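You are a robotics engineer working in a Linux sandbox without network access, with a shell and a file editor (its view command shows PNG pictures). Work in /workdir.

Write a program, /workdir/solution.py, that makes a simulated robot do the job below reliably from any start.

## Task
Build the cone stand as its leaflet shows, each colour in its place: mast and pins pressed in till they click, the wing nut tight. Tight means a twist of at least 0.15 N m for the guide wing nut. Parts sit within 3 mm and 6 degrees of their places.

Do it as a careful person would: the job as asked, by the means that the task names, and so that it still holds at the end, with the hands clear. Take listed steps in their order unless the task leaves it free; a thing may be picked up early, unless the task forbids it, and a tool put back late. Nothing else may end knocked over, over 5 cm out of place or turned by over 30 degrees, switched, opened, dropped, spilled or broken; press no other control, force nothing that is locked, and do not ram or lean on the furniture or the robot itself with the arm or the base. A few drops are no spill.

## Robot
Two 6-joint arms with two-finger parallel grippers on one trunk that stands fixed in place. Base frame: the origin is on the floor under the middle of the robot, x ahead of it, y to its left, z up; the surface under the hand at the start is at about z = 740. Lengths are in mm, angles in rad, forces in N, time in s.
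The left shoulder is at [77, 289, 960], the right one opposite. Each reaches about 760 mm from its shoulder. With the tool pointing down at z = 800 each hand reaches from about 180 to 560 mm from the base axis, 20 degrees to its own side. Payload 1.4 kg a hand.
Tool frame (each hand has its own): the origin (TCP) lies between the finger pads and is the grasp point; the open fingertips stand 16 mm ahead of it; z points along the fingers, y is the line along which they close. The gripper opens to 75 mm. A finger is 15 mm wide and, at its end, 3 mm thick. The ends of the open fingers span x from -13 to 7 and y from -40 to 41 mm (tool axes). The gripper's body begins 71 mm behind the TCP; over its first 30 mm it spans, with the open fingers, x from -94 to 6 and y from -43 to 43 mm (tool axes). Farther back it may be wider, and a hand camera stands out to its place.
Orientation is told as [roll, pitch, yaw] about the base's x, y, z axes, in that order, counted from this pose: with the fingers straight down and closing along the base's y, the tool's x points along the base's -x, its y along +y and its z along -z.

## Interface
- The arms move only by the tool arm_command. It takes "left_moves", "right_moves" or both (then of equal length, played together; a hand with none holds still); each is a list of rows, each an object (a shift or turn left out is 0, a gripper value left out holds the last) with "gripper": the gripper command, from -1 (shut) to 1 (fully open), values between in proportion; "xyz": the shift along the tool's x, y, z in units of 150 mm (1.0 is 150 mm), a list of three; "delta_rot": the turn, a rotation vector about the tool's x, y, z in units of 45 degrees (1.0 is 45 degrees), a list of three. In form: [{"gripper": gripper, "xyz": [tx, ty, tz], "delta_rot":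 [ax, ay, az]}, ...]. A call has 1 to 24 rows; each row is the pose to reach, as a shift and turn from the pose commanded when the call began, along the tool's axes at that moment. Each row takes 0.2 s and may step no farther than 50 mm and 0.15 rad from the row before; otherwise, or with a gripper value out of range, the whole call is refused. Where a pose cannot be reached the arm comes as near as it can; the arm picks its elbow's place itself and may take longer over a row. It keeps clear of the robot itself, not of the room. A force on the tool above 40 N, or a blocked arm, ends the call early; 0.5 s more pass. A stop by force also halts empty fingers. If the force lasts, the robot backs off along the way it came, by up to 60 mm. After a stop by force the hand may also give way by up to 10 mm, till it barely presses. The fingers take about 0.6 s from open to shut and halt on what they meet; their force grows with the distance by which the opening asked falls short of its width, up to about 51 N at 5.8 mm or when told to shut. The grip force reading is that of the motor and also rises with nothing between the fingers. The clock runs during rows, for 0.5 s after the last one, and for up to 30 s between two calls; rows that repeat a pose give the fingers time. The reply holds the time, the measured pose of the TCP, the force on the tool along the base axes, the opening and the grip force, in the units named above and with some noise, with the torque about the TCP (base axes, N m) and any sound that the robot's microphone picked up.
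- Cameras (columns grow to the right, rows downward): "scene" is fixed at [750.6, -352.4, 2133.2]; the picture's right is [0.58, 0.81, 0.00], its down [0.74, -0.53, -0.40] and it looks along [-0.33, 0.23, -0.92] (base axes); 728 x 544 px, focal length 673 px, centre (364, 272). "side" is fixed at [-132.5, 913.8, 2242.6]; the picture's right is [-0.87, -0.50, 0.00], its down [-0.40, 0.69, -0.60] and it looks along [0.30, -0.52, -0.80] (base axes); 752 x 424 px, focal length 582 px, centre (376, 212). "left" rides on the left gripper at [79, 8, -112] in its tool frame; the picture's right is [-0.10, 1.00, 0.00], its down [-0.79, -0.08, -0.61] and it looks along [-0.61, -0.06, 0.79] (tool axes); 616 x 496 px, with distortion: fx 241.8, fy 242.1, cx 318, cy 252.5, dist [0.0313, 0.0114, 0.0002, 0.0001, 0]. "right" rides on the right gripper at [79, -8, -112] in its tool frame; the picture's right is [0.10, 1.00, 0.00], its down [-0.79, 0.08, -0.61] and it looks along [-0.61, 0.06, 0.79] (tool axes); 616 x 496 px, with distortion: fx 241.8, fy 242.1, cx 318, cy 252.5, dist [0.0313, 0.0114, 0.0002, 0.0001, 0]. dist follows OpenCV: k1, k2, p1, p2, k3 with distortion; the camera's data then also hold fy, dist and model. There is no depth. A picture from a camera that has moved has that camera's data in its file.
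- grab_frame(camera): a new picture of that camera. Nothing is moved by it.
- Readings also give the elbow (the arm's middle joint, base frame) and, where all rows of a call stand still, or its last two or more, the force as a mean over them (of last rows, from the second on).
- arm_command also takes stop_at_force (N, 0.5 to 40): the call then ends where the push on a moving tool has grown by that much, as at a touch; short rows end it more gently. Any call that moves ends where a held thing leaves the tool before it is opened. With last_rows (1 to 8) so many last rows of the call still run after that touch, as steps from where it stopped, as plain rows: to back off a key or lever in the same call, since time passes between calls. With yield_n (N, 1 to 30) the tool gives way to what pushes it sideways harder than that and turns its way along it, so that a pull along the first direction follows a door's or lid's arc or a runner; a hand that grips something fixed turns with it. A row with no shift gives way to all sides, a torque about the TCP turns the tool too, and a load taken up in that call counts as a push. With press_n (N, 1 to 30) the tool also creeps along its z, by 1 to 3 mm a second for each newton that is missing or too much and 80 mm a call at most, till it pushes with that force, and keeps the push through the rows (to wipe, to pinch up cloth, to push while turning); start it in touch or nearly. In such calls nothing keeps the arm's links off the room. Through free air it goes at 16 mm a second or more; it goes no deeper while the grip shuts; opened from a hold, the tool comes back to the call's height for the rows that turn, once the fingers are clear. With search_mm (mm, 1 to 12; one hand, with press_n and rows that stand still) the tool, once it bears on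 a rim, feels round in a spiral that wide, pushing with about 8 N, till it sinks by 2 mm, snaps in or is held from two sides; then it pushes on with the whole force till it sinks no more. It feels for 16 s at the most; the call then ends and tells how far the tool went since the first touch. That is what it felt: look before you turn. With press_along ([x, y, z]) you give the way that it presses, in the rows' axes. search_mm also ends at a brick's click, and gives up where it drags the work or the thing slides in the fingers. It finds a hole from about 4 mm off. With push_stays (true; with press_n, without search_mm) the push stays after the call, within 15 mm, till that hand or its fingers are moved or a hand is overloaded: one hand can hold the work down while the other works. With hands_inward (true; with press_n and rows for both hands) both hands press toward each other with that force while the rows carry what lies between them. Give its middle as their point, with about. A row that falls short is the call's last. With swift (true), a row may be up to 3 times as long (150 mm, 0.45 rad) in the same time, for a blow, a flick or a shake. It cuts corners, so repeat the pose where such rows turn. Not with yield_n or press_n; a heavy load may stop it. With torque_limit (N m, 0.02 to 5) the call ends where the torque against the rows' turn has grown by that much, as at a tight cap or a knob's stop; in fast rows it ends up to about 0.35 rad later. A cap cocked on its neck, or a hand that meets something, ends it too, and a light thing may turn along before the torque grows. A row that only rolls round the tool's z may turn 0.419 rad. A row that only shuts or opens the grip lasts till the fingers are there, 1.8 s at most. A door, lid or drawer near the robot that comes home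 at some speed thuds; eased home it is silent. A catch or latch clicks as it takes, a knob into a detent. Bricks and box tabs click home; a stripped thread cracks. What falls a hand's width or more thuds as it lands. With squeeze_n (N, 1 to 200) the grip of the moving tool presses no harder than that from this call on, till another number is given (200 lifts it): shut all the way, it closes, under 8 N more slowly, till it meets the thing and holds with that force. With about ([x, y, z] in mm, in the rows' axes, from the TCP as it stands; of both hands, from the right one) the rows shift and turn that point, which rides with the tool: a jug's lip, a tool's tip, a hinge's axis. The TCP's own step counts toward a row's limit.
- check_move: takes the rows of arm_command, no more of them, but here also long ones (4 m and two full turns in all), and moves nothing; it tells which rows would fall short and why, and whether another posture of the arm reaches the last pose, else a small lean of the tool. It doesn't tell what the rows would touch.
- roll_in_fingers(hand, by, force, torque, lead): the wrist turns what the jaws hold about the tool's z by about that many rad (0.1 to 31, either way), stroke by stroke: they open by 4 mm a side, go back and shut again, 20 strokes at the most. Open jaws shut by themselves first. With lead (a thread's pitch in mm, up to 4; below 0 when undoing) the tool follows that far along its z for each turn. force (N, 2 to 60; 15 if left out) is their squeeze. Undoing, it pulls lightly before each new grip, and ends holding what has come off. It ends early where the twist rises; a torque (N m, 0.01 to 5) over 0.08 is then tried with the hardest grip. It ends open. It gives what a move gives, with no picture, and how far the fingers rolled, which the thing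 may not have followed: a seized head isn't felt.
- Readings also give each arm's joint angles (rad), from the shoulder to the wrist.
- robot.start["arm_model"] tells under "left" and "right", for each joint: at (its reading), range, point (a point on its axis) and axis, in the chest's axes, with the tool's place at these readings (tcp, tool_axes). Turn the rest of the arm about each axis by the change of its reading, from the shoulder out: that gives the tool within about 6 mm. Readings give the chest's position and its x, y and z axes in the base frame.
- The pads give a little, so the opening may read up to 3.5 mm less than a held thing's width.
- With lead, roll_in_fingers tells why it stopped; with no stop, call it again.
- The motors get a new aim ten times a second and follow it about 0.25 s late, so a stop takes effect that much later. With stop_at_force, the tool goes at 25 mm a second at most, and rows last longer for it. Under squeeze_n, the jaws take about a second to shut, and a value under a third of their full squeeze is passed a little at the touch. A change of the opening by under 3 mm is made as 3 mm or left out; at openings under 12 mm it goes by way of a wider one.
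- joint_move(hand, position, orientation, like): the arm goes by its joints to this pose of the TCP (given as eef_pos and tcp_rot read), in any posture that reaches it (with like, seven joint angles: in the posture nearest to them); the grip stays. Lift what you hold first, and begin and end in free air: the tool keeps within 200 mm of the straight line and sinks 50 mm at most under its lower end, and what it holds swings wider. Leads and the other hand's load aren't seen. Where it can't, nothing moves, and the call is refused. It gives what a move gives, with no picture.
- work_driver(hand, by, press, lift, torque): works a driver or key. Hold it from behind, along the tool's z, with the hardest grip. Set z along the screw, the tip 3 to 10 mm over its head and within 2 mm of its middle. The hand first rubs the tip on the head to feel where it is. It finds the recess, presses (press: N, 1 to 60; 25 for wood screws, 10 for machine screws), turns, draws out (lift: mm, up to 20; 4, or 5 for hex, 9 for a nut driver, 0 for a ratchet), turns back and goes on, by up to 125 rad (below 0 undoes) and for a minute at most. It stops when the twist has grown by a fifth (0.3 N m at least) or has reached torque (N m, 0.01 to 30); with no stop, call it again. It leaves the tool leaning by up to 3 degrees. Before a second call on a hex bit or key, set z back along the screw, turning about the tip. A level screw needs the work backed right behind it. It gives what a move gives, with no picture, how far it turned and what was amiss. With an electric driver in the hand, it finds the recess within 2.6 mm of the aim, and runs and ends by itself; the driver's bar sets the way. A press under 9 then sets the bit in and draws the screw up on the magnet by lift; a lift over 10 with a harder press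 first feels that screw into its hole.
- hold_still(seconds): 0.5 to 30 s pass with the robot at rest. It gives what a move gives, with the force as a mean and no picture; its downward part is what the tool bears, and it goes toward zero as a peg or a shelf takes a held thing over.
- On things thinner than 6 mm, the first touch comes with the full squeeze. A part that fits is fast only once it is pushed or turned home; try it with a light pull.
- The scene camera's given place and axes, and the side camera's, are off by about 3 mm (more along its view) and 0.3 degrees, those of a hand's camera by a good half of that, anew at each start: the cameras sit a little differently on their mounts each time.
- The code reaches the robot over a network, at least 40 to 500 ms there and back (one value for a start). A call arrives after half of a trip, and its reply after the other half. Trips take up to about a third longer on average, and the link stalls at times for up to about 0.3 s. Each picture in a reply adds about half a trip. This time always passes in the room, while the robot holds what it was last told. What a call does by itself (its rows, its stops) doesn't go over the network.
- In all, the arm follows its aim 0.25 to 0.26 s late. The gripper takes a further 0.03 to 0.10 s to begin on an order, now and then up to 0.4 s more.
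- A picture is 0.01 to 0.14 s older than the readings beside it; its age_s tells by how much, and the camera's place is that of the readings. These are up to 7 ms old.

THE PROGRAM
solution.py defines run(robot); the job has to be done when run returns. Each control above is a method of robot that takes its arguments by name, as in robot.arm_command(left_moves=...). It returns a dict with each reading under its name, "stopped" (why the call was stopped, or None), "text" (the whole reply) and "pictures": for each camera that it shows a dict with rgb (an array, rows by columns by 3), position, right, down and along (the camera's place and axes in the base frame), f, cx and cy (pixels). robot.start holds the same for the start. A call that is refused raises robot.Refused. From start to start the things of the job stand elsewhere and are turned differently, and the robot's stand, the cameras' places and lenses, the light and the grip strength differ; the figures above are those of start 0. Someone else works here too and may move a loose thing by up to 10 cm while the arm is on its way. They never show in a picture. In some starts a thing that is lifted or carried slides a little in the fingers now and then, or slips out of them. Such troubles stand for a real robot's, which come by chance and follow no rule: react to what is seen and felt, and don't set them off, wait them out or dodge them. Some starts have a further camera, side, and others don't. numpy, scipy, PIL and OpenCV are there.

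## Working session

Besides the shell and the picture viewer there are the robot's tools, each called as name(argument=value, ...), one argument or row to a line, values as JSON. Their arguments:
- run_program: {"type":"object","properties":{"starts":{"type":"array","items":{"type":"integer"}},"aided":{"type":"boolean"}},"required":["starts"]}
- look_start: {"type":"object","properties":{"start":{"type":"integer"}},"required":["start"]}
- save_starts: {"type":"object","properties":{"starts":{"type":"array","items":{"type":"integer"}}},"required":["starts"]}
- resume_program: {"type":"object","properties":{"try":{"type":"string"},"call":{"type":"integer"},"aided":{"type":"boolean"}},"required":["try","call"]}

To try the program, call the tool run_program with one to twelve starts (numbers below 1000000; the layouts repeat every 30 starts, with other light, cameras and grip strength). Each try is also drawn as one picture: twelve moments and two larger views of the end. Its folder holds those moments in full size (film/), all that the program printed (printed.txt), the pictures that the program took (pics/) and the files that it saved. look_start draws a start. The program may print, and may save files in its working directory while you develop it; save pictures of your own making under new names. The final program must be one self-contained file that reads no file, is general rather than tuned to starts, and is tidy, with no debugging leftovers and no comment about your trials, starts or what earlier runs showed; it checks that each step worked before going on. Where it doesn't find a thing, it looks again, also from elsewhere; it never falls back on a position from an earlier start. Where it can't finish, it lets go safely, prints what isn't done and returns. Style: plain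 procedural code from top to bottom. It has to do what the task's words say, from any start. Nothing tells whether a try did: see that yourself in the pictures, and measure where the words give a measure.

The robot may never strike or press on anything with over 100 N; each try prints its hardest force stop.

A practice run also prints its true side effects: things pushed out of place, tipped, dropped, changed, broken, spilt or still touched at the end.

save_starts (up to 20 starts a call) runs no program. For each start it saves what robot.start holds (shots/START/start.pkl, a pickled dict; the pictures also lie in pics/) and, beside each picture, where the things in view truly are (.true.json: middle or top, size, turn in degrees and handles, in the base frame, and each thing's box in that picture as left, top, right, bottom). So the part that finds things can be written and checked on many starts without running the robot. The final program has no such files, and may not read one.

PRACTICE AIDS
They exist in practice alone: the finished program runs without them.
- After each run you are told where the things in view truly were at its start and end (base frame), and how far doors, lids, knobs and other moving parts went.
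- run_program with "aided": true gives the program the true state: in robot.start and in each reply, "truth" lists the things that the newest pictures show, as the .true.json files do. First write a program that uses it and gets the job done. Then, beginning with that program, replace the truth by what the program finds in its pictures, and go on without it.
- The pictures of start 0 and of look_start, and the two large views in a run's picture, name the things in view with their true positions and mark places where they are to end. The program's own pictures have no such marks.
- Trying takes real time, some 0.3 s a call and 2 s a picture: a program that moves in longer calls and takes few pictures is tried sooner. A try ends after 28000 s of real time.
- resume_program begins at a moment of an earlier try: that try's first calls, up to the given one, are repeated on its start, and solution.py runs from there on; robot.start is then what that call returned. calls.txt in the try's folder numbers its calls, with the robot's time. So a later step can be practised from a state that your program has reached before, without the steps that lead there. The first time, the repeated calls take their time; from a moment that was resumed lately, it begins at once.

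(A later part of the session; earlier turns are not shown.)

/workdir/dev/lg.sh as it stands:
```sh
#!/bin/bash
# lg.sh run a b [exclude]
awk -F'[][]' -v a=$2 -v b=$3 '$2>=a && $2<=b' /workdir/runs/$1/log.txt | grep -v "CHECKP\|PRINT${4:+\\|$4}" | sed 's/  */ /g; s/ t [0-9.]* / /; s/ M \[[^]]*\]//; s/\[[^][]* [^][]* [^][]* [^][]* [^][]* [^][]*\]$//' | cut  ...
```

```bash
cd /workdir; cat src/e_survey.py; cat src/i_run.py
```

```text
# ---------------------------------------------------------------- finding everything

FAN = np.arange(-12, 13, 3) * DEG
ENOUGH = {'table': -1, 'leaflet': -1, 'rack': 0.25, 'nut': 0.35, 'dish': 0.6, 'white': 0.55, 'base': 0.65}
LOOSE = ('guide', 'mast') + ('holder',) * 3 + ('dish',) * 3 + CONE_COLOURS + ('collar',)


def middle_of(thing):
    return apply(pose(thing), thing.model.middle[None])[0]


def level_axes(thing):
    """The base's axes at the thing's middle, counted in the thing's frame."""
    return inverse(pose(thing)) @ shift(*middle_of(thing))


def find(thing, pictures, centre, radius, well=0.4, **options):
    """Searches for the thing and, if it is seen well enough, takes its pose into the filter."""
    thing.local = None
    guesses = search(thing, pictures, np.array(centre, float), radius, **options)
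    guesses = [guess for guess in guesses if guess[0] > max(ENOUGH.get(thing.kind, 0.5), guesses[0][0] - 0.1)]

    def quality(guess):
        put_seen(thing, *guess[1:], pictures[-1].camera)
        return fit(pictures[-1:], [thing], trial=True).get(thing, (0.5, 0))[0]

    rated = [(guess, quality(guess)) for guess in guesses]
    rated = [(guess[0] + 0.5 * fits, guess) for guess, fits in rated if fits > well or thing.model.deck]
    thing.local, thing.misses = None, 0
    if rated:
        put_seen(thing, *max(rated, key=lambda entry: entry[0])[1][1:], pictures[-1].camera)
        fit(pictures[-1:], [thing])
    return bool(rated)


def rack_place():
    """The rack, on which the mast and the guide are laid out, stands between the base and the robot."""
    return middle_of(*known('rack')) if known('rack') else pose(world.base)[:3, 3] - (160, 0, 0)


def find_missing(pictures):
    """Searches the pictures for everything whose place is not known."""
    middle = pose(world.base)[:3, 3]
    for thing in world.things:
        if thing.local is None and thing.kind in ('board', 'rack'):
            find(thing, pictures, middle + (-60, -290, 0) if thing.kind == 'board' else rack_place(), 100, yaws=FAN)
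            if thing.local is not None and thing.kind == 'board':
                stock_board(thing)
        elif thing.local is None and thing.kind == 'mast':
            thing.last_seen = rack_place()
            find(thing, pictures, thing.last_seen, 110)
        elif thing.local is None and thing.kind in LOOSE:
            find(thing, pictures, middle + (60, -20, 0), (330, 480), rests=thing.model.rests[:1])


def put_on_perch(thing):
    """Takes the thing to be on the peg, or in the seat, where it was left."""
    put(thing, thing.perch.local, doubt((1.2, 1.2, 0.5), 0.7), thing.perch.parent)
    attach(thing, None)


def stock_board(board):
    """Pins, pads and washer have their places on the board."""
    for kind, x, spread, z in (('pin', 135, 68, 22), ('pad', -30, 72, 17), ('washer', -110, 0, 17)):
        for y in {-spread, 0, spread}:
            thing = add_thing(kind)
            thing.perch = Record(parent=board, local=shift(x, y, z))
            put_on_perch(thing)


def first_look():
    """Finds what a picture from above shows."""
    world.base = add_thing('base')
    for _ in range(4):
        pictures = photograph('scene')
        if find(world.base, pictures, (500, 0), (170, 230), yaws=FAN):
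            break
    else:
        raise Trouble('the base is not to be seen')
    middle = pose(world.base)[:3, 3]
    table = add_thing('table')
    find(table, pictures, middle + (165, -215, 0), 48, yaws=[0.0])
    add_thing('neighbours', np.eye(4), parent=table)
    find(add_thing('leaflet'), pictures, middle + (250, 0, 0), (70, 90), yaws=FAN)
    for kind in ('board', 'rack', 'nut') + LOOSE:
        add_thing(kind)
    find_missing(pictures)


def relocate(thing):
    """Moves a large thing, with what stands on it, to where a picture from above shows it clearly better."""
    scene, now = photograph('scene'), pose(thing)
    yaws = np.arctan2(now[Y, X], now[X, X]) + 2 * FAN if thing.model.deck else None
    guesses = search(thing, scene, middle_of(thing), 110, thing.model.rests[:1], yaws)
    thing.misses *= not thing.model.deck
    log('RELOCATE', thing.kind, guesses and guesses[0][0], match(scene, thing.model, now[None]))
    if guesses and guesses[0][0] > max(match(scene, thing.model, now[None])[0] + 0.1, 0 if thing.model.deck else 0.55):
        put_seen(thing, *guesses[0][1:], scene[0].camera)
        fit(scene, [thing])
        for other in known():
            if other.perch and other.perch.parent is thing:
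                put_on_perch(other)


def review(pictures):
    """Fits the pictures, and counts how often in a row a thing has not shown where it should. Returns what was seen."""
    verdicts = fit(pictures)
    for thing, (quality, amount) in verdicts.items():
        if amount < 15 or thing.kind == 'finger' or thing.parent is not None:
            continue
        thing.misses = (thing.misses + (quality < 0.4)) * (quality < 0.55)
        if quality < 0.55:
            loosen(thing, doubt((1, 1, 0), (0, 0, 50 / thing.model.radius)), level_axes(thing))
        if thing.misses > 1 if thing.model.deck else thing.kind in CONE_COLOURS and not thing.built and quality < 0.3:
            relocate(thing)
    return {thing for thing, (quality, amount) in verdicts.items() if quality > 0.45 and amount > 8}


def look_from_near(point, distance, unlike=(), steep=1.0):
    """Like look_at, with the nearer hand or else with the other one."""
    for hand in sorted(SIDE, key=lambda hand: -SIDE[hand] * point[Y]):
        make_way(world.arms[hand])
        picture = look_at(world.arms[hand], point, distance, unlike, steep)
        if picture:
            return picture
    return None


def good_distance(thing):
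    return np.clip(95 + 2 * thing.model.radius, 135, 270)


def look_closely(thing, unlike=()):
    """Fits the thing's pose to a close picture from aslant. Returns that picture, and whether the thing shows well in it."""
    picture = look_from_near(middle_of(thing), good_distance(thing), unlike, steep=0.8)
    if not picture:
        return None, False
    fit([picture], [other for other in known() if other is not thing])
    home_in(thing, [picture], doubt(1.2, min(8, 200 / thing.model.radius)), shift(*thing.model.middle))
    quality, amount = fit([picture], [thing]).get(thing, (0, 0))
    return picture, quality > 0.6 and amount > 50 if thing.kind == 'nut' else quality > 0.5 and amount > 35


def examine(thing, point, radius):
    """Searches for a small thing from close above. A second picture, from the side, confirms it and tells how it leans."""
    thing.local = None
    tall = thing.model.middle[Z] > 20
    picture = look_from_near(point, max(good_distance(thing) + 15, 2.2 * radius), steep=0.85 if tall else 1)
    if picture:
        review([picture])
    for well in (0.4, 0.62):
        if not (picture and find(thing, [picture], point, radius, well, seeds=10)):
            break
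        loosen(thing, doubt(0.5, min(5, 120 / thing.model.radius)), shift(*thing.model.middle))
        point, radius = middle_of(thing), 30
        picture, there = look_closely(thing, [picture.direction])
        if there:
            return True
    thing.local = None
    return False


def spots_on_stand(centre, reach):
    """Random spots round the centre, within so far of what is built."""
    stand = np.vstack([apply(pose(thing), thing.model.skin) for thing in known() if thing.built or thing is world.base])
    spots = centre + world.random.uniform(-80, 80, (150000, 3))
    return spots[(spots[:, Z] > floor_under(spots)) & np.isfinite(cKDTree(stand).query(spots, distance_upper_bound=reach)[0])]


def find_aslant(thing, pictures, spots):
    """Tries the thing, tilted any way, at those of the spots that have its colour in all the pictures."""
    shape, hints = thing.model, 0
    for twin in known(thing.kind):
        spots = spots[np.linalg.norm(spots - middle_of(twin), axis=1) > 1.5 * shape.radius]
    for picture in pictures:
        alike = likeness(picture, next(iter(shape.paint)), blur_for(picture, spots[0], shape.radius / 3))
        hints = hints + read_at(alike, project(picture, apply(inverse(picture.pose), spots)))
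        mark_taken(picture, ())
    spots = np.repeat(spots[np.argsort(-hints)[:int(12 * shape.radius)]], 60, 0)
    yaws, tilts, rolls = world.random.uniform(0, (360, 40 if thing.kind == 'washer' else 100, 360), (len(spots), 3)).T * DEG
    tried = shift(*spots.T) @ turn(Z, yaws) @ turn(X, tilts) @ turn(Z, rolls) @ shift(*-shape.middle)
    guesses = []
    for T in tried[np.argsort(-match(pictures, shape, tried, 3))[:6]]:
        put(thing, T, doubt(1, 3))
        guesses.append((home_in(thing, pictures, doubt(3, 12), shift(*shape.middle)), thing.local))
    score, T = max(guesses, key=lambda guess: guess[0])
    put(thing, T, doubt(1, 3))
    log('ASLANT %.2f' % score, show(T))
    return score > 0.45 and fit(pictures[-1:], [thing]).get(thing, (0, 0))[0] > 0.5


def examine_stand(thing, centre):
    """Searches, from two sides, for a thing that lies on the stand or leans against it. A third picture confirms it."""
    thing.local, pictures = None, []
    spots = spots_on_stand(centre, thing.model.radius)
    for steep in (0.9, 0.6) if len(spots) > 500 else ():
        pictures += filter(None, [look_from_near(spots.mean(0), 190, [picture.direction for picture in pictures], steep)])
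        review(pictures[-1:])
    thing.caught = (len(pictures) == 2 and find_aslant(thing, pictures, spots)
                    and look_closely(thing, [picture.direction for picture in pictures])[1])
    thing.local = thing.local if thing.caught else None
    return thing.caught


def hunt(thing, everywhere):
    """Finds a lost thing: on its perch, at the likeliest spots in a picture from above, on the stand,
    or else by going over the table."""
    log('HUNT', thing.kind)
    if thing.local is not None:
        thing.last_seen = middle_of(thing)
    thing.misses = 0
    if thing.perch:
        put_on_perch(thing)
        picture, there = look_closely(thing)
        if there and look_closely(thing, [picture.direction])[1]:
            return True
    thing.local = None
    for arm in world.arms.values():
        fold(arm, PARKED[0])
    scene = photograph('scene')
    review(scene)
    middle = pose(world.base)[:3, 3]
    centre, radius = (middle + (0, -260, 0), (330, 260)) if thing.last_seen is None else (thing.last_seen, 160)
    area = (middle + (60, -20, 0), (330, 480)) if everywhere and thing.kind != 'nut' else (centre, radius)
    if thing.kind in LOOSE and find(thing, scene, *area, seeds=12) and look_closely(thing)[1]:
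        return True
    thing.local, spots = None, []
    for _, T, _ in search(thing, scene, *area, rests=thing.model.rests[:2], seeds=25):
        spot = apply(T, thing.model.middle[None])[0]
        if len(spots) < 3 and all(np.linalg.norm(spot - other) > 60 for other in spots):
            spots.append(spot)
    sweep = apply(pose(*known('table')), np.array([(x, -y, 0) for x in range(70, 521, 150) for y in range(62, 813, 150)]))
    sweep = np.vstack([(*centre[:2], TABLE), sweep[np.argsort(np.linalg.norm(sweep - centre, axis=1))]])
    sweep = sweep[on_table(sweep)]
    heights = np.arange(TABLE + 70, centre[Z] + 50, 140) if thing.model.radius < 50 else ()
    found = (any(examine(thing, spot, 35) for spot in spots) or examine(thing, sweep[0], 90)
             or any(examine_stand(thing, np.r_[centre[:2], z]) for z in heights)
             or everywhere and any(examine(thing, spot, 90) for spot in sweep[1:]))
    thing.perch = None if found else thing.perch
    return found


def match_ends(mast, pictures):
    """The mast's sides tell neither where it ends nor which way it points, so its ends are matched.
    Returns whether they show clearly where they were thought to be."""
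    changes = np.vstack([way @ shift(z=np.arange(-160, 161)) for way in (UPRIGHT, shift(z=MAST_LENGTH) @ UPSIDE_DOWN)])
    for picture in pictures:
        mark_taken(picture, ())
    ends = np.max([colour_match(picture, MODELS['wood end'], pose(mast) @ changes) for picture in pictures], 0)
    tips = np.max([edge_match(picture, MODELS['mast tip'], pose(mast) @ changes) for picture in pictures], 0)
    ends = ends + ends[::-1]
    best = np.argmax(ends + tips)
    reverse = len(changes) - 1 - best
    log('ENDS', best % 321 - 160, best // 321, ends[best], tips[best], tips[::-1][best])
    if ends[best] < 1.2:
        return False
    way_is_clear = tips[best] > tips[reverse] + 0.1
    attach(mast, None, changes[best if way_is_clear else min(best, reverse)])
    loosen(mast, doubt((0, 0, 1), 0))
    return way_is_clear and abs(changes[best, Z, 3]) < 5


def check_mast(mast):
    """Looks at both ends of the mast from close by, if need be from several sides.
    If they never show, the guide's bar may have been taken for the mast, so both are looked for anew."""
    directions = []
    for count in range(4):
        pictures = []
        for end in apply(pose(mast), np.outer((-8, MAST_LENGTH + 8), (0, 0, 1))):
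            picture = look_from_near(end, 160, directions[-4:] if count > 1 else ())
            if picture:
                review([picture])
                pictures.append(picture)
        if pictures and match_ends(mast, pictures):
            return
        directions += [picture.direction for picture in pictures]
    if world.variety < 1:
        for thing in known('guide', 'mast'):
            thing.last_seen, thing.local, thing.misses = rack_place(), None, 2
        raise Trouble('the mast does not show its ends')


def take_stock(kind):
    """Finds again whatever is no longer where it was. Returns the parts of this kind that are at hand."""
    review(photograph('scene'))
    for thing in world.things:
        if thing.misses > 1 and not thing.built and not thing.caught:
            hunt(thing, everywhere=False)
    parts = [thing for thing in world.things if thing.kind == kind and not thing.built]
    if all(part.local is None for part in parts) and not any(hunt(part, everywhere=True) for part in parts[:1]):
        raise Trouble(f'no {kind} is to be seen')
    if kind == 'mast' and not parts[0].perch:
        check_mast(parts[0])
    return [part for part in parts if part.caught] or [part for part in parts if part.local is not None]


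def survey():
    """Folds the arms away, finds the things from above and lets each hand's camera learn its arm's errors."""
    for arm in world.arms.values():
        start = true_joints(arm, arm.q)
        folded = np.r_[start[0], PARKED[1:]]
        play(arm, np.vstack([between(arm, start, folded, 36, 0.11), between(arm, folded, PARKED, 36, 0.11)]))
    first_look()
    middle = pose(world.base)[:3, 3]
    for hand, arm in world.arms.items():
        make_way(arm)
        directions = []
        for offset, distance in (((-20, 130, 0), 360), ((60, 240, 0), 280), ((-120, 100, 0), 260)):
            picture = look_at(arm, middle + np.array(offset) * (1, SIDE[hand], 1), distance, directions)
            if picture:
                directions.append(picture.direction)
                review([picture])
                find_missing([picture])
    for thing in world.things:
        if thing.local is None and thing.kind in LOOSE:
            thing.misses = 2


# ---------------------------------------------------------------- the job

def do(step, kind, parent, x, y, z):
    """Carries out a step and returns the part. After a mishap it begins anew,
    every second time with a fresh grip, and with more and more variety in the choice of grips."""
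    seat, world.shyness = make_seat(kind, parent, shift(x, y, z)), 0.0
    for attempt in range(8):
        world.variety = 0.4 * attempt
        try:
            for arm in world.arms.values():
                if arm.load and attempt % 2 == 0:
                    look_after(put_away(arm))
            return (world.slip and after_slip(seat)) or step(seat)
        except (Trouble, ValueError) as trouble:
            print(f'{kind}: {trouble}')
            log('TROUBLE', trouble, __import__('traceback').format_exc()[-900:] if isinstance(trouble, ValueError) else '')
            checkpoint('trouble')
    raise Trouble(f'the {kind} is not in its place')


def build():
    base = world.base
    mast = do(press_in, 'mast', base, 75, 0, 11)
    do(slide_collar, 'collar', mast, 0, 0, 34)
    pins = [do(press_in, 'pin', base, 0, y, 20) for y in PIN_PLACES]
    for kind, height in (('dish', 8), ('pad', 11), ('holder', 24)):
        for pin in pins:
            do(slip_on, kind, pin, 0, 0, height)
    for colour, pin in zip(CONE_COLOURS, pins):
        do(set_cone, colour, pin, 0, 0, 17)
    do(slip_on, 'guide', mast, 0, 0, MAST_LENGTH)
    do(slip_on, 'washer', mast, 0, 0, MAST_LENGTH + 12)
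    do(screw_on, 'nut', mast, 0, 0, MAST_LENGTH + 14)


def run(robot):
    set_up(robot)
    try:
        survey()
        build()
        print('The cone stand is built.')
    except (Trouble, ValueError) as trouble:
        print(f'Not done: {trouble}, and the steps after it are left out.')
    for arm in sorted(world.arms.values(), key=lambda arm: arm.load is None):
        try:
            if arm.load:
                put_away(arm)
            fold(arm)
        except (Trouble, ValueError) as trouble:
            print(f'The {arm.hand} hand is not clear: {trouble}.')
```

```bash
cd /workdir; grep -n "UPRIGHT\b" src/b_shapes.py | head -20; sed -n '/^def model/,/^$/p' src/b_shapes.py; sed -n '/^def guide/,/^def [a-f,h-z]/p' src/b_shapes.py; sed -n '/^MODELS/,/^}/p' src/b_shapes.py
```

```text
96:UPRIGHT, UPSIDE_DOWN, LYING, TIPPED = np.eye(4), turn(X, np.pi), turn(X, np.pi / 2), turn(X, 115 * DEG)
99:def model(*parts, rests=(UPRIGHT,), layings=None, repeats=1, deck=None):
135:    rests = UPRIGHT, turn(X, 95.7 * DEG)
198:                    rests=(UPRIGHT, LYING), layings=[[UPRIGHT], [LYING]], repeats=4),
204:                  rests=(UPRIGHT, turn(X, 170 * DEG)), repeats=0),
208:                    rests=(UPRIGHT, turn(X, 97 * DEG), UPSIDE_DOWN), layings=[[UPRIGHT], [turn(X, 97 * DEG)]], repeats=0),
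218:                 layings=[[UPRIGHT], [LYING, TIPPED]],
219:                 rests=(LYING, UPRIGHT, TIPPED, UPSIDE_DOWN, *LYING @ turn(Z, np.array([-16, -8, 8, 16]) * DEG))),
def model(*parts, rests=(UPRIGHT,), layings=None, repeats=1, deck=None):
    """Rests are the ways it can lie, layings those in which it is put down, each with those into which it may tip.
    It looks the same so many times in a turn (0: always). Things may lie on its deck."""
    solids = [solid for part in parts for solid in part.solids]
    corners = np.vstack([c for _, c in solids])
    paint = {}
    for colour, spots in (entry for part in parts for entry in part.paint):
        buried = np.any([((spots[:, :3] + 0.3 * spots[:, 3:]) @ p[:, :3].T - p[:, 3]).max(1) < 0 for p, _ in solids], 0)
        paint[colour] = np.vstack([paint.get(colour, np.zeros((0, 6))), spots[~buried]])
    edges = np.vstack([np.zeros((0, 12))] + [e for part in parts for e in part.edges])
    cones = np.array([c for part in parts for c in part.cones]).reshape(-1, 4)
    skin = [corners, edges[::3, :3]]
    skin += [(r0 + u * (r1 - r0)) * round_about(8) + (0, 0, z0 + u * (z1 - z0))
             for z0, r0, z1, r1 in cones for u in np.arange(8, z1 - z0, 8) / (z1 - z0)]
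    skin = np.vstack(skin)
    skin = skin[np.sort(np.unique(np.round(skin / 5), axis=0, return_index=True)[1])]
    middle = (corners.min(0) + corners.max(0)) / 2
    return Record(edges=edges, cones=cones, paint=paint, solids=solids, skin=skin, middle=middle,
                  planes=np.vstack([p for p, _ in solids]), firsts=np.cumsum([0] + [len(p) for p, _ in solids[:-1]]),
                  radius=np.linalg.norm(corners - middle, axis=1).max(), rests=rests, repeats=repeats, deck=deck,
                  layings=layings or [rests[:1]])

MODELS = {
    'table': table_top(),
    'leaflet': model(prism([(0, 0), (3, -2), (161, 256), (158, 258)], -205, 205, 'paper'),
                     bulk(prism([(0, 0), (190, 0), (150, 240)], -212, 212, 'paper'))),
    'board': model(box((-150, 150), (-105, 105), (0, 8), 'wood'), box((120, 150), (-100, 100), (8, 22), 'wood', hidden=(0,)),
                   *[bulk(moved(shift(-30, y), cone(8, 8, 23, 8, 'wood'))) for y in (-72, 0, 72)],
                   bulk(moved(shift(-110), cone(8, 4, 22, 3, 'wood'))), deck=(150, 105, 8)),
    'rack': model(*[box((-57, 57), (y - 5, y + 5), (0, 12), 'wood') for y in (-75, 0, 75)],
                  *[box((37, 49), y, (0, 12), 'wood') for y in ((-70, -5), (5, 70))], deck=(57, 80, 12)),
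    'base': model(box((-40, 40), (-145, 145), (0, 20), 'base'), box((40, 100), (-40, 40), (0, 10), 'base', hidden=(3,)),
                  box((63, 87), (-12, 12), (10, 45), 'base'), moved(shift(75), square_hole(5.2, 45)),
                  *[moved(shift(0, y), round_hole(3.1, 20)) for y in PIN_PLACES], deck=(40, 145, 20)),
    'mast': model(box((-4.95, 4.95), (-4.95, 4.95), (0, MAST_LENGTH), 'cream'), *mast_tip(),
                  bands('cream', (2, 5, MAST_LENGTH - 5, MAST_LENGTH - 2)),
                  bands('not cream', (-5, -2, MAST_LENGTH + 2, MAST_LENGTH + 5)), rests=(LYING,), repeats=4),
    'mast tip': model(*mast_tip()),
    'wood end': model(bulk(box((-4, 4), (-4, 4), (0, 6), 'cream')),
                      bands('cream', (1, 3, 6)), bands('not cream', (-1, -3, -6))),
    'collar': model(box((-13, 13), (-13, 13), (0, 14), 'black'), square_hole(5.5, 14), square_hole(5.5, 0, -1),
                    rests=(UPRIGHT, LYING), layings=[[UPRIGHT], [LYING]], repeats=4),
    'pin': model(cone(0, 9, 8, 9, 'steel', bore=3), cone(8, 2.9, PIN_TOP - 1, 2.9, 'steel', rims=(1,)),
                 bulk(cone(-12, 2.9, 0, 2.9, 'steel')), rests=(turn(X, 94 * DEG),), repeats=0),
    'dish': model(round_hole(43, 9), cone(4, 8.7, 16, 8.7, 'cream', bore=3.2, rims=(1,)), round_hole(3.2, 16),
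                  piece(paint=cone(0, 36, 4, 36, 'cream', bore=9).paint), bulk(cone(0, 36, 4, 39, 'cream')),
                  *[bulk(moved(turn(Z, a), box((37, 42), (-17, 17), (4, 9), 'cream'))) for a in np.arange(8) * np.pi / 4],
                  rests=(UPRIGHT, turn(X, 170 * DEG)), repeats=0),
    'pad': felt_pad(), 'held pad': felt_pad(0.945),
    'holder': model(cone(0, 22.5, 45.5, 17.5, 'green', bore=3.4, rims=(-1,)), round_hole(3.4, 50),
                    cone(45.5, 17.5, 50, 14.1, 'green', bore=3.4, rims=(1,)), round_hole(3.4, 0, -1),
                    rests=(UPRIGHT, turn(X, 97 * DEG), UPSIDE_DOWN), layings=[[UPRIGHT], [turn(X, 97 * DEG)]], repeats=0),
    'gold': spool('gold'), 'blue': spool('blue'), 'white': spool('white'),
    'guide': model(box((-81.8, -68.2), (-108, 108), (0.2, 7.8), 'cream'),
                   box((-68.2, -10), (-6, 6), (0, 8), 'cream', hidden=(1, 3)),
                   box((-10, 10), (-10, 10), (0, 12), 'cream'), square_hole(3.65, 12), square_hole(3.65, 0, -1),
                   *[moved(shift(-75, y), round_hole(4.7, 8.5)) for y in PIN_PLACES]),
    'washer': model(cone(0, 9, 2, 9, 'brass', bore=3, rims=(1,)), round_hole(3, 2), repeats=0),
    'nut': model(cone(0, 7.1, 8.2, 7.1, 'chrome', bore=3.1), round_hole(3.1, 0, -1), round_hole(3.1, 8.2),
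                 *[moved(turn(Z, a), prism(WING, -2.25, 2.25, 'chrome', hidden=(5,))) for a in (0, np.pi)],
                 halo(23, 15, 0), moved(shift(z=10) @ LYING, halo(24, 17, 0)), repeats=2,
                 layings=[[UPRIGHT], [LYING, TIPPED]],
                 rests=(LYING, UPRIGHT, TIPPED, UPSIDE_DOWN, *LYING @ turn(Z, np.array([-16, -8, 8, 16]) * DEG))),
    'finger': finger(),
    'trunk': model(bulk(box((-80, 160), (-427, 427), (795, 856), 'black')),
                   bulk(box((-90, -5), (-42, 42), (850, 1900), 'black'))),
    'neighbours': model(bulk(box((20, 900), (12, 400), (0, 295), 'paper'))),
}
```

```bash
cd /workdir; grep -n "TROUBLE\|STEP pad" runs/053_start209/log.txt | cut -c1-150 | head; n=$(grep -m1 "TROUBLE.*pad\|TROUBLE.*arm" runs/053_start209/log.txt | sed 's/\[\([0-9]*\)\].*/\1/'); echo $n; cat src/h_nut.py
```

```text
515:[284] TROUBLE no free way for the left arm 
532:[294] TROUBLE no free way for the left arm 
606:[334] STEP pad
662:[364] STEP pad
870:[466] TROUBLE the right arm cannot reach 
873:[466] TROUBLE there is no place to lay the pad down 
875:[466] TROUBLE there is no place to lay the pad down 
878:[466] TROUBLE there is no place to lay the pad down 
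880:[466] TROUBLE there is no place to lay the pad down 
883:[466] TROUBLE there is no place to lay the pad down 
284


# ---------------------------------------------------------------- the wing nut
# No hand can stand upright over the stud, so the hand leans and swings round it, a quarter of a turn at a time.

THREAD = 1.0
ROUND_WINGS = 48.0
SNUG, TIGHT = 0.28, 0.42  # N m as read, the friction of the joints included
STEM = handling(grips([(-48, 0, 4), (-34, 0, 4)], STEEP, 9, 12, 8, best=40)
                + grips([(-75, -60, 4), (-75, 60, 4)], STEEP, 9, 14, 8, yaws=(90, 270), best=40, cost=0.3),
                spins(1), squeeze=200)


def about_stud(seat, tool, angles):
    """The tool's poses as it turns about the stud."""
    return seat_pose(seat) @ turn(Z, angles) @ inverse(seat_pose(seat)) @ tool


def start_thread(seat):
    """Sets the nut on the stud and turns it in as far as the wrist goes. A light pull tells whether the thread has taken."""
    seat.turns = dict.fromkeys(SIDE, spins(36))
    seat.moves = [shift(z=8), shift(z=21), turn(Z, -20 * DEG) @ shift(z=5), turn(Z, -40 * DEG) @ shift(z=5)]
    arm = take(seat)
    hover(arm, seat)
    watch(arm)
    make_way(arm)
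    for aside in ASIDE:
        aim(arm, seat, 11, aside, 0.6)
        checkpoint('aimed')
        sink(arm, seat, aside, 3, 5)
        tools = about_stud(seat, pose(arm.tool), -np.arange(0, 91, 5) * DEG)
        tools = tools[np.cumprod(reach_room(arm, tools) > 0.02) > 0]
        tools = tools[np.cumprod(hand_gaps(arm, tools, arm.opening, (arm.load, *known('washer', 'mast'))) > 0) > 0]
        if len(tools):
            play(arm, joints_at(arm, tools), touching=True, force=3)
        push(arm, 0)
        low = offset_from(seat, arm.load)
        glide(arm, shift(z=7) @ pose(arm.tool), 3, touching=True)
        log('PULL', 5 * len(tools), low, offset_from(seat, arm.load))
        if offset_from(seat, arm.load)[Z] < low[Z] + 3.5:
            arm.load.built = True
            attach(let_go(arm), seat.parent)
            return
    raise Trouble('the nut does not take the thread')


def turning_tools(seat, pitch, yaws):
    """The tool's poses with the fingers on both sides of the nut, and their lower corners just over the washer."""
    return shift(*seat_pose(seat)[:3, 3]) @ turn(Z, yaws) @ tool_pose((8, 0, 2.5), 0, pitch) @ shift(-6, 0, -16)


def plan_strokes(nut, seat):
    """The arm and pitch for the longest stroke, up to a quarter of a turn, and the yaws along it."""
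    yaws, plans = np.arange(120, -121, -5) * DEG, []
    for arm in world.arms.values():
        for pitch in np.arange(35, 71, 2.5) * DEG:
            tools = turning_tools(seat, pitch, yaws)
            room = reach_room(arm, tools)
            gaps = np.zeros(len(yaws))
            if (room > 0.02).any():
                gaps[room > 0.02] = hand_gaps(arm, tools[room > 0.02], ROUND_WINGS, (nut,), other=False)
            costs = np.where(gaps > 0, 0.08 / (abs(room) + 0.03) + 2 / (abs(gaps) + 2), np.inf)
            plans += [(costs[i:i + count].max() + (19 - count) / 2 + abs(pitch - 0.9) + world.variety * world.random.random(),
                       arm, pitch, yaws[i:i + count]) for count in range(9, 20) for i in range(len(yaws) - count)]
    cost, arm, pitch, yaws = min(plans, key=lambda plan: plan[0])
    if np.isinf(cost):
        raise Trouble('no hand gets round the nut')
    log('STROKES', arm.hand, '%.2f' % cost, pitch / DEG, yaws[[0, -1]] / DEG)
    return arm, pitch, yaws


def yaw_of(arm):
    across = pose(arm.tool)[:3, Y]
    return np.arctan2(-across[X], across[Y])


def twist_on(arm, seat):
    """The torque with which the nut holds the hand back."""
    return (arm.moment + np.cross((pose(arm.tool) - seat_pose(seat))[:3, 3] / 1000, arm.force))[Z]


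def release_nut(arm):
    """Fingers that have met over the hub are lifted out from between the wings before they open."""
    if arm.opening < 1.5:
        glide(arm, shift(z=18) @ pose(arm.tool), 6)
    set_grip(arm, ROUND_WINGS)


def grip_nut(arm, tool, squeeze):
    """Returns whether the fingers have found the nut, if need be a little lower down."""
    for drop in (0, 1.5, 3):
        settle(arm, shift(z=-drop) @ tool, np.zeros(3), np.array([2.5, 2.5, 1.3]), 3)
        set_grip(arm, 0, squeeze_n=squeeze)
        if arm.opening > 1.5:
            return True
        release_nut(arm)
    return False


def tighten(arm, seat, tool_at, last, enough):
    """Turns on little by little, in the hardest grip, as long as the nut is stiff. Returns whether it is tight."""
    set_grip(arm, 0, squeeze_n=200)
    twists = [0.0]
    for yaw in np.arange(yaw_of(arm) - DEG, last - 3 * DEG, -1.5 * DEG):
        play(arm, joints_at(arm, tool_at(np.array([yaw, yaw]))), touching=True)
        twists.append(twist_on(arm, seat))
        log('   twist %.2f at %.1f of %.1f w %.1f' % (twists[-1], yaw_of(arm) / DEG, yaw / DEG, arm.opening))
        if np.mean(twists[-2:]) > enough:
            return True
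        if len(twists) > 5 and np.mean(twists[-3:]) < 0.17:
            break
    return False


def stroke(arm, seat, tool_at, last, firm, enough):
    """Turns the nut to the last yaw, more slowly in a firm grip, or till it is tight. Returns whether it is."""
    for _ in range(8):
        if yaw_of(arm) < last + 4 * DEG or arm.opening < 1.5:
            break
        yaws = np.unique(np.maximum(yaw_of(arm) - (2 if firm else 5) * DEG * np.arange(1, 20), last))[::-1]
        reply = play(arm, joints_at(arm, tool_at(np.r_[yaws, yaws[-1]])), touching=True, torque_limit=0.18)
        log('   stroke w %.1f twist %.2f at %.0f of %.0f' % (arm.opening, twist_on(arm, seat), yaw_of(arm) / DEG, last / DEG), firm, reply['stopped'])
        if 'torque grew' in reply['text'] or twist_on(arm, seat) > 0.24:
            firm = True
            if tighten(arm, seat, tool_at, last, enough):
                return True
    return False


def find_on_stud(nut, seat, picture):
    """Finds how high the nut stands and how it is turned."""
    tried = (shift(z=np.arange(0, 9, 0.5))[:, None] @ turn(Z, np.arange(0, 180, 6) * DEG)).reshape(-1, 4, 4)
    mark_taken(picture, ())
    scores = edge_match(picture, nut.model, seat_pose(seat) @ tried, 1)
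    put(nut, seat.local @ tried[scores.argmax()], doubt(0.5, (1, 1, 5)), seat.parent)
    log('ON STUD %.2f' % scores.max(), show(tried[scores.argmax()]))


def shows_on_stud(nut, seat):
    """Whether a nut that has got away is on the stud after all, as seen from two sides."""
    picture = look_from_near(seat_pose(seat)[:3, 3] + (0, 0, 12), 140, steep=0.8)
    if picture:
        review([picture])
        find_on_stud(nut, seat, picture)
        home_in(nut, [picture], doubt(0.3, (3, 3, 5)))
        if fit([picture], [nut]).get(nut, (0, 0))[0] > 0.55 and look_closely(nut, [picture.direction])[1]:
            return True
    nut.local = nut.parent = None
    return False


def guide_skew(picture):
    """Follows the guide, which rises and turns under the nut. Returns how far it is turned on the base."""
    guide, = known('guide')
    loosen(guide, doubt(0, (0.5, 2, 2)))
    home_in(guide, [picture], doubt(0.1, (1, 3, 4)))
    fit([picture], [thing for thing in known() if thing.kind != 'nut'])
    log('GUIDE', show(inverse(pose(world.base)) @ pose(guide)), sig(guide, world.base))
    return pose_step(inverse(pose(world.base)) @ pose(guide))[5]


def straighten(seat):
    """Turns the guide back till its bar lies along the row of cones."""
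    guide, = known('guide')
    hold = hold_in_place(guide, STEM)
    close_on(hold)
    start, turned = pose(hold.arm.tool), 0.0
    for _ in range(9):
        skew = guide_skew(photograph(hold.arm.hand)[0])
        if abs(skew) < 0.6 * DEG:
            break
        turned -= np.clip(skew, -2 * DEG, 2 * DEG)
        glide(hold.arm, about_stud(seat, start, turned), touching=True)
    push(hold.arm, 0)
    draw_back(hold.arm, STEM.openings[hold.grip])


def turn_down(nut, seat, enough):
    """A light grip runs the nut down, and a firm one turns it on till its twist is enough. Returns the guide's skew."""
    arm, pitch, yaws = plan_strokes(nut, seat)
    wings = np.arctan2(pose(nut)[Y, X], pose(nut)[X, X])
    first = yaws[np.argmin(np.maximum(abs(np.sin(2 * (yaws[:-3] - wings))), 0.3))]
    free_turns = offset_from(seat, nut)[Z] / THREAD - 2

    def tool_at(angles):
        return turning_tools(seat, pitch, angles)

    make_way(arm)
    arm.opening = ROUND_WINGS
    travel(arm, joints_at(arm, stand_off(arm, tool_at(first))), ROUND_WINGS)
    review(photograph(arm.hand))
    glide(arm, tool_at(first), 6)
    checkpoint('round')
    for count in range(60):
        if count % 2 == 0:
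            guide_skew(photograph(arm.hand)[0])
        if not grip_nut(arm, tool_at(first), 12 if free_turns > 0 else 200):
            nut.built = False
            lose(nut, 'is no longer on the stud')
        tight = stroke(arm, seat, tool_at, yaws[-1], free_turns <= 0, enough)
        if tight:
            checkpoint('tight')
            push(arm, 0)
        release_nut(arm)
        if tight:
            break
        free_turns, first = free_turns - (first - yaw_of(arm)) / (2 * np.pi), yaws[0]
        play(arm, joints_at(arm, tool_at(np.r_[np.linspace(yaw_of(arm), first, 14)[1:], first])))
    picture, = photograph(arm.hand)
    skew = guide_skew(picture)
    find_on_stud(nut, seat, picture)
    glide(arm, stand_off(arm, pose(arm.tool)), 6)
    if not tight or offset_from(seat, nut)[Z] > 3:
        raise Trouble('the nut is not tight on the washer')
    return skew


def screw_on(seat):
    """The nut drags the guide round till it clamps it, so the guide is straightened once the nut is snug."""
    nut = next(thing for thing in world.things if thing.kind == 'nut')
    if nut.local is None and nut.last_seen is not None and np.linalg.norm(nut.last_seen - seat_pose(seat)[:3, 3]) < 25:
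        nut.built = shows_on_stud(nut, seat)
    if not nut.built:
        start_thread(seat)
    checkpoint('started')
    for enough in (SNUG, TIGHT, TIGHT, TIGHT):
        if abs(turn_down(nut, seat, enough)) > (2 if enough == TIGHT else 1) * DEG:
            straighten(seat)
        elif enough == TIGHT:
            return nut
    raise Trouble('the guide does not stay straight')
```

```bash
cd /workdir; W=110 dev/lg.sh 053_start209 380 466 'off| r [0-9]| l [0-9]|fit|home' | head -70
```

```text
[380] fit right pad:0.83/52
[380] in hand [ 0.1 0. -0.9] [-0.1 0.1 0.2] 
[380] rel [-1.12 -0.59 74.52] 
[380] off [-0.55 -0.59 2.51]
[381] r 2 [496.9, -114.5, 866.0] F [-1.6, 0.0, 1.1] w 49.0 3.8
[381] off [2.28 0.93 2.07]
[382] r 2 [496.5, -114.5, 865.8] F [0.4, 1.8, 0.6] w 49.0 3.6
[382] off [2.08 0.95 1.94]
[383] r 2 [493.0, -115.7, 861.9] F [0.7, 0.5, 0.4] w 49.0 4.2
[383] off [-1.54 -0.86 -2.11]
[384] r 2 [492.9, -115.2, 862.1] F [1.1, 0.9, -0.7] w 49.0 3.6
[385] r 9 [496.0, -115.6, 805.3] F [1.7, 1.0, 1.0] w 49.0 4.1
[386] fit right boar:0.00/15 pad:0.70/52
[386] in hand [ 0.2 0. -0.7] [-0.1 0.1 0.3] 
[386] off [ 1.48 -0.41 5.78]
[387] r 3 [494.3, -114.1, 800.0] F [-0.3, -0.4, 2.0] w 49.0 3.8
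[387] off [-0.01 0.47 0.4 ]
[388] r 3 [496.2, -113.3, 798.6] F [-0.1, 0.0, 2.7] w 49.0 3.2
[389] r 4 [494.9, -113.4, 797.3] F [0.4, -0.9, 2.6] w 49.0 3.3
[389] sink [0.27 1.34 5.87]
[390] r 4 [498.9, -113.3, 795.3] F [-4.3, -1.8, 4.5] w 49.0 2.2
[391] r 4 [498.3, -113.0, 794.5] F [0.0, -0.5, 3.9] w 49.0 3.2
[391] sink [3.3 2.5 2.67]
[392] r 3 [499.1, -112.8, 794.3] F [-3.9, -2.2, 4.5] w 49.0 3.4
[393] r 4 [498.7, -112.5, 794.0] F [-1.3, -0.9, 4.2] w 49.0 3.6
[393] sink [4.06 2.6 2.28]
[394] r 3 [498.7, -112.1, 797.8] F [1.8, 0.9, -2.5] w 49.0 4.1
[395] load -0.35 [-3.3 -0. 0.7] [ 0. 24. -0.]
[395] home pad -0.27 gain 0.16 
[395] fit right rack:0.08/19 dish:0.43/28 blue:0.52/87 coll:0.07/20 pin:0.46/90 pin:0.13/67 pin:0.52/83 pad:0.
[395] in hand [ 0.2 0. -0.8] [-0.1 0.1 0.3] 
[396] load -0.35 [-3.3 -0. 0.7] [ 0. 24. -0.]
[396] home pad -0.27 gain 0.19 
[396] fit right rack:0.37/17 coll:0.14/24 pin:0.46/90 pin:0.50/86 pad:0.00/52
[397] RELOCATE rack 0.5154163807827837 [0.32]
[397] fit scene rack:0.84/149
[397] in hand [ 0.2 0. -0.8] [-0.1 0.1 0.3] 
[398] l 12 [467.3, 197.5, 1076.2] F [-1.0, 0.2, -0.4] w 25.8 0.1
[399] l 12 [473.6, 29.9, 915.7] F [1.4, -0.9, 1.7] w 25.8 0.0
[400] fit left pad:0.70/21
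[400] in hand [1. 0.1 1.4] [-0.2 9. 0.3] 
[400] rel [4.55 1.37 2.54] 
[400] off [ 5.18 1.23 -0.06]
[401] r 5 [493.6, -111.2, 801.3] F [0.3, -0.8, 8.9] w 49.0 3.6
[401] off [1.73 2.19 4.13]
[402] r 3 [494.5, -113.4, 801.9] F [-0.5, -0.5, 13.2] w 49.0 3.9
[402] off [1.96 1.67 4.73]
[403] r 3 [494.8, -113.7, 802.0] F [-2.5, -1.4, 14.4] w 49.0 3.1
[403] off [2.24 1.52 4.83]
[404] r 3 [494.9, -113.9, 802.2] F [-2.3, -0.7, 13.9] w 49.0 3.6
[405] r 3 [495.2, -114.0, 802.5] F [-1.9, -1.0, 12.2] w 49.0 3.5
[406] r 4 [494.8, -113.6, 801.6] F [-1.0, -0.9, 9.5] w 49.0 3.2
[406] sink [1.81 1.35 7.11]
[407] r 3 [494.7, -113.6, 805.2] F [1.0, 0.8, -3.5] w 49.0 2.9
[408] load -0.37 [-8. -0. -4.] [0. 0. 0.]
[408] home pad -0.21 gain 0.20 
[408] fit right rack:0.00/44 pin:0.51/72 pad:0.00/48
[408] in hand [1. 0.1 1.4] [-0.2 9. 0.3] 
[408] off [ 3.77 2.05 -0.04]
[409] r 2 [490.9, -114.5, 804.4] F [2.2, 1.4, -3.1] w 49.0 3.7
[409] off [ 0.35 -0.14 -1.13]
[410] r 3 [491.7, -115.0, 803.1] F [-0.1, 0.5, 2.8] w 49.0 3.4
[411] r 4 [490.9, -115.2, 802.1] F [2.1, 1.2, 4.3] w 49.0 3.7
[411] sink [-2.21 -0.38 8.17]
[412] r 3 [490.9, -114.7, 806.7] F [2.5, 0.9, -2.9] w 49.0 3.3
[413] load -0.34 [-8.1 -0. -4. ] [0. 0. 0.]
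[413] home pad -0.20 gain 0.20 
[413] fit right rack:0.34/49 pad:0.00/48
[414] RELOCATE rack 0.47376239235911105 [0.32]
[414] fit scene rack:0.85/143
```

```bash
cd /workdir; grep -n "TROUBLE\|HUNT\|STEP guide\|PLAN guide\|STOP" runs/053_start211/log.txt | cut -c1-140 | tail -22; ls runs/053_start211/ck_*.bin | tail -8; sed -n '/^def search/,/^def [a-r,t-z]/p' src/c_vision.py; sed -n '/^def laid_down/,/^$/p' src/c_vision.py; cat dev/rp.py | head -70
```

```text
1102:[596] HUNT blue
1252:[676] STEP guide
1254:[677] PLAN guide ('right', 13, '1.0', '[352.7 -69.2 768. ] [ 180.    35.  -175.5]')
1270:[687] TROUBLE the guide has left the fingers 
1273:[688] HUNT guide
1284:[695] PLAN guide ('left', 2, '2.1', '[302.8 -72.8 774.4] [179.9  -7.9   6.7]')
1302:[707] STOP [351.1 213.  740. ] [ 0.  0. 30.]
1318:[719] PLAN guide ('right', 15, '1.6', '[346.5 209.6 756.8] [ 180.    45.6 -149.8]')
1337:[731] TROUBLE the guide has left the fingers 
1340:[732] HUNT guide
1359:[750] HUNT guide
1444:[834] TROUBLE no guide is to be seen 
1447:[835] HUNT guide
1530:[917] TROUBLE no guide is to be seen 
1533:[918] HUNT guide
1617:[1001] TROUBLE no guide is to be seen 
1620:[1002] HUNT guide
1703:[1084] TROUBLE no guide is to be seen 
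1706:[1085] HUNT guide
1790:[1168] TROUBLE no guide is to be seen 
1793:[1169] HUNT guide
1877:[1252] TROUBLE no guide is to be seen 
runs/053_start211/ck_0731.bin
runs/053_start211/ck_0834.bin
runs/053_start211/ck_0917.bin
runs/053_start211/ck_1001.bin
runs/053_start211/ck_1084.bin
runs/053_start211/ck_1168.bin
runs/053_start211/ck_1252.bin
runs/053_start211/ck_1253.bin
def search(thing, pictures, centre, radius, rests=None, yaws=None, seeds=6):
    """Looks for the thing lying about. Returns guesses (score, pose, doubts), the best one first."""
    shape = thing.model
    centred = shift(*-shape.middle)
    pitch = float(np.clip(shape.radius / 9, 3, 12)) if thing.kind not in ('mast', 'guide', 'rack', 'pin') else 5.0
    x, y = np.meshgrid(*[np.arange(-r, r + 1, pitch) for r in np.broadcast_to(radius, 2)])
    places = np.c_[x.ravel(), y.ravel(), 0 * x.ravel()] + (*centre[:2], 0)
    fixture = shape.deck or thing.kind in ROUGH
    places = places if fixture else places[on_table(places, 30 * (pictures[-1].name != 'scene'))]
    places[:, Z] = TABLE if fixture else floor_under(places, thing)
    for picture in pictures:
        mark_taken(picture, [other for other in known() if other is not thing and other.kind not in ('table', 'neighbours')
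                             and not (other.kind == 'rack' and thing.kind in ('mast', 'guide'))])
    found = []
    for rest in (shape.rests if rests is None else rests) if len(places) else ():
        period = 2 * np.pi / (1 if abs(rest[Z, Z]) < 0.999 else shape.repeats or 1e9)
        turns = np.arange(0, period, np.clip(1.3 * pitch / shape.radius, 3 * DEG, 20 * DEG)) if yaws is None else yaws
        lying = shift(z=-apply(rest @ centred, shape.skin)[:, Z].min() - 30 * (thing.kind == 'table')) @ rest @ centred
        height = (lying @ np.r_[shape.middle, 1])[Z]
        fits = 0
        for picture in pictures:
            points = apply(inverse(picture.pose), places + (0, 0, height))
            pixels = project(picture, points)
            size = int(np.clip(0.3 * shape.radius * picture.lens.f[0] / np.abs(points[:, Z]).mean(), 2, 12))
            hints = cv2.dilate(likeness(picture, next(iter(shape.paint)), 1) * ~picture.taken, np.ones((size, size)))
            fits = fits + read_at(hints, pixels) * in_sight(picture, points, pixels)
        likely = places if fixture else places[fits > 0.4 * fits.max()]
        likely = likely[world.random.permutation(len(likely))[:6000]]
        for yaw in turns if len(likely) else ():
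            poses = shift(*likely.T) @ turn(Z, yaw) @ lying
            scores = in_lots(lambda lot: sum(colour_match(picture, shape, lot, blur_for(picture, likely[0], pitch / 2), 24)
                                             for picture in pictures), poses)
            poses = poses[np.argsort(-scores)[:30 + 8000 // len(turns)]]
            scores = match(pictures, shape, poses, pitch / 2)
            found += [(scores[i], poses[i].copy(), rest, height) for i in np.argsort(-scores)[:3 + 40 // len(turns)]]
    chosen = []
    for _, T, rest, height in sorted(found, key=lambda entry: -entry[0]):
        if len(chosen) < seeds and all(mismatch(shape, T, other) > 0.35 * min(shape.radius, 60) for other, _, _ in chosen):
            chosen.append((T, rest, height))
    return sorted((settle_guess(thing, pictures, *guess, pitch) for guess in chosen), key=lambda entry: -entry[0])


def mismatch(shape, A, B):
def laid_down(thing, poses):
    """The poses, raised or lowered till the thing touches what is under it."""
    skin = apply(poses, thing.model.skin)
    floor = TABLE if thing.model.deck or thing.kind in ROUGH else floor_under(skin, thing)
    return shift(z=np.max(floor - skin[..., Z], -1) - 30 * (thing.kind == 'table')) @ poses

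"""offline: load sources + wrapper; ck(path) restores a checkpoint; Tape replays a run"""
import sys,glob,os,pickle
g=sys.modules['__main__'].__dict__
for f in sorted(glob.glob(os.environ.get('SRC','/workdir/src')+'/[a-z]_*.py'))+['/workdir/dev/draw.py','/workdir/dev/w.py']:
    exec(compile(open(f).read(),f,'exec'),g)
exec('''
class Refused(Exception): pass
class Done(BaseException): pass
def untape(rep):
    if isinstance(rep,str): raise Refused(rep)
    return {**rep,'pictures':{c:{**p,'rgb':cv2.imdecode(p['rgb'],1)} for c,p in rep.get('pictures',{}).items()}}
class Tape:
    Refused=Refused
    def __init__(s,run,at=None):
        s.start,s.saved,s.tape=__import__('tape').read_tape(run); s.first=s.saved[0] if s.saved else 0; s.i=0 if at is None else at-s.first
    def reply(s,n): return untape(s.tape[n-1-s.first][2])
    def picture(s,n):
        (name,data),=s.reply(n)['pictures'].items(); return develop(name,data)
    def __getattr__(s,name):
        def call(**k):
            if s.i>=len(s.tape) or s.tape[s.i][0]!=name: print('tape ends/diverges at',s.i+s.first+1,name); raise Done
            s.i+=1; return untape(s.tape[s.i-1][2])
        return call
def ck(path):
    run=os.path.dirname(path); n=int(path[-8:-4]); t=Tape(run,n); DEV.n=n; load_world(open(path,'rb').read(),Spy(t)); os.makedirs('/tmp/rp',exist_ok=True); os.chdir('/tmp/rp'); return t
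def out(): print('\\n'.join(l[:230] for l in DEV.lines)); DEV.lines.clear()
''',g)
exec('''
class Still:
    Refused=Refused; start={}
def ck0(path): DEV.n=int(path[-8:-4]); DEV.shots=False; load_world(open(path,'rb').read(),Still())
''',g)
```

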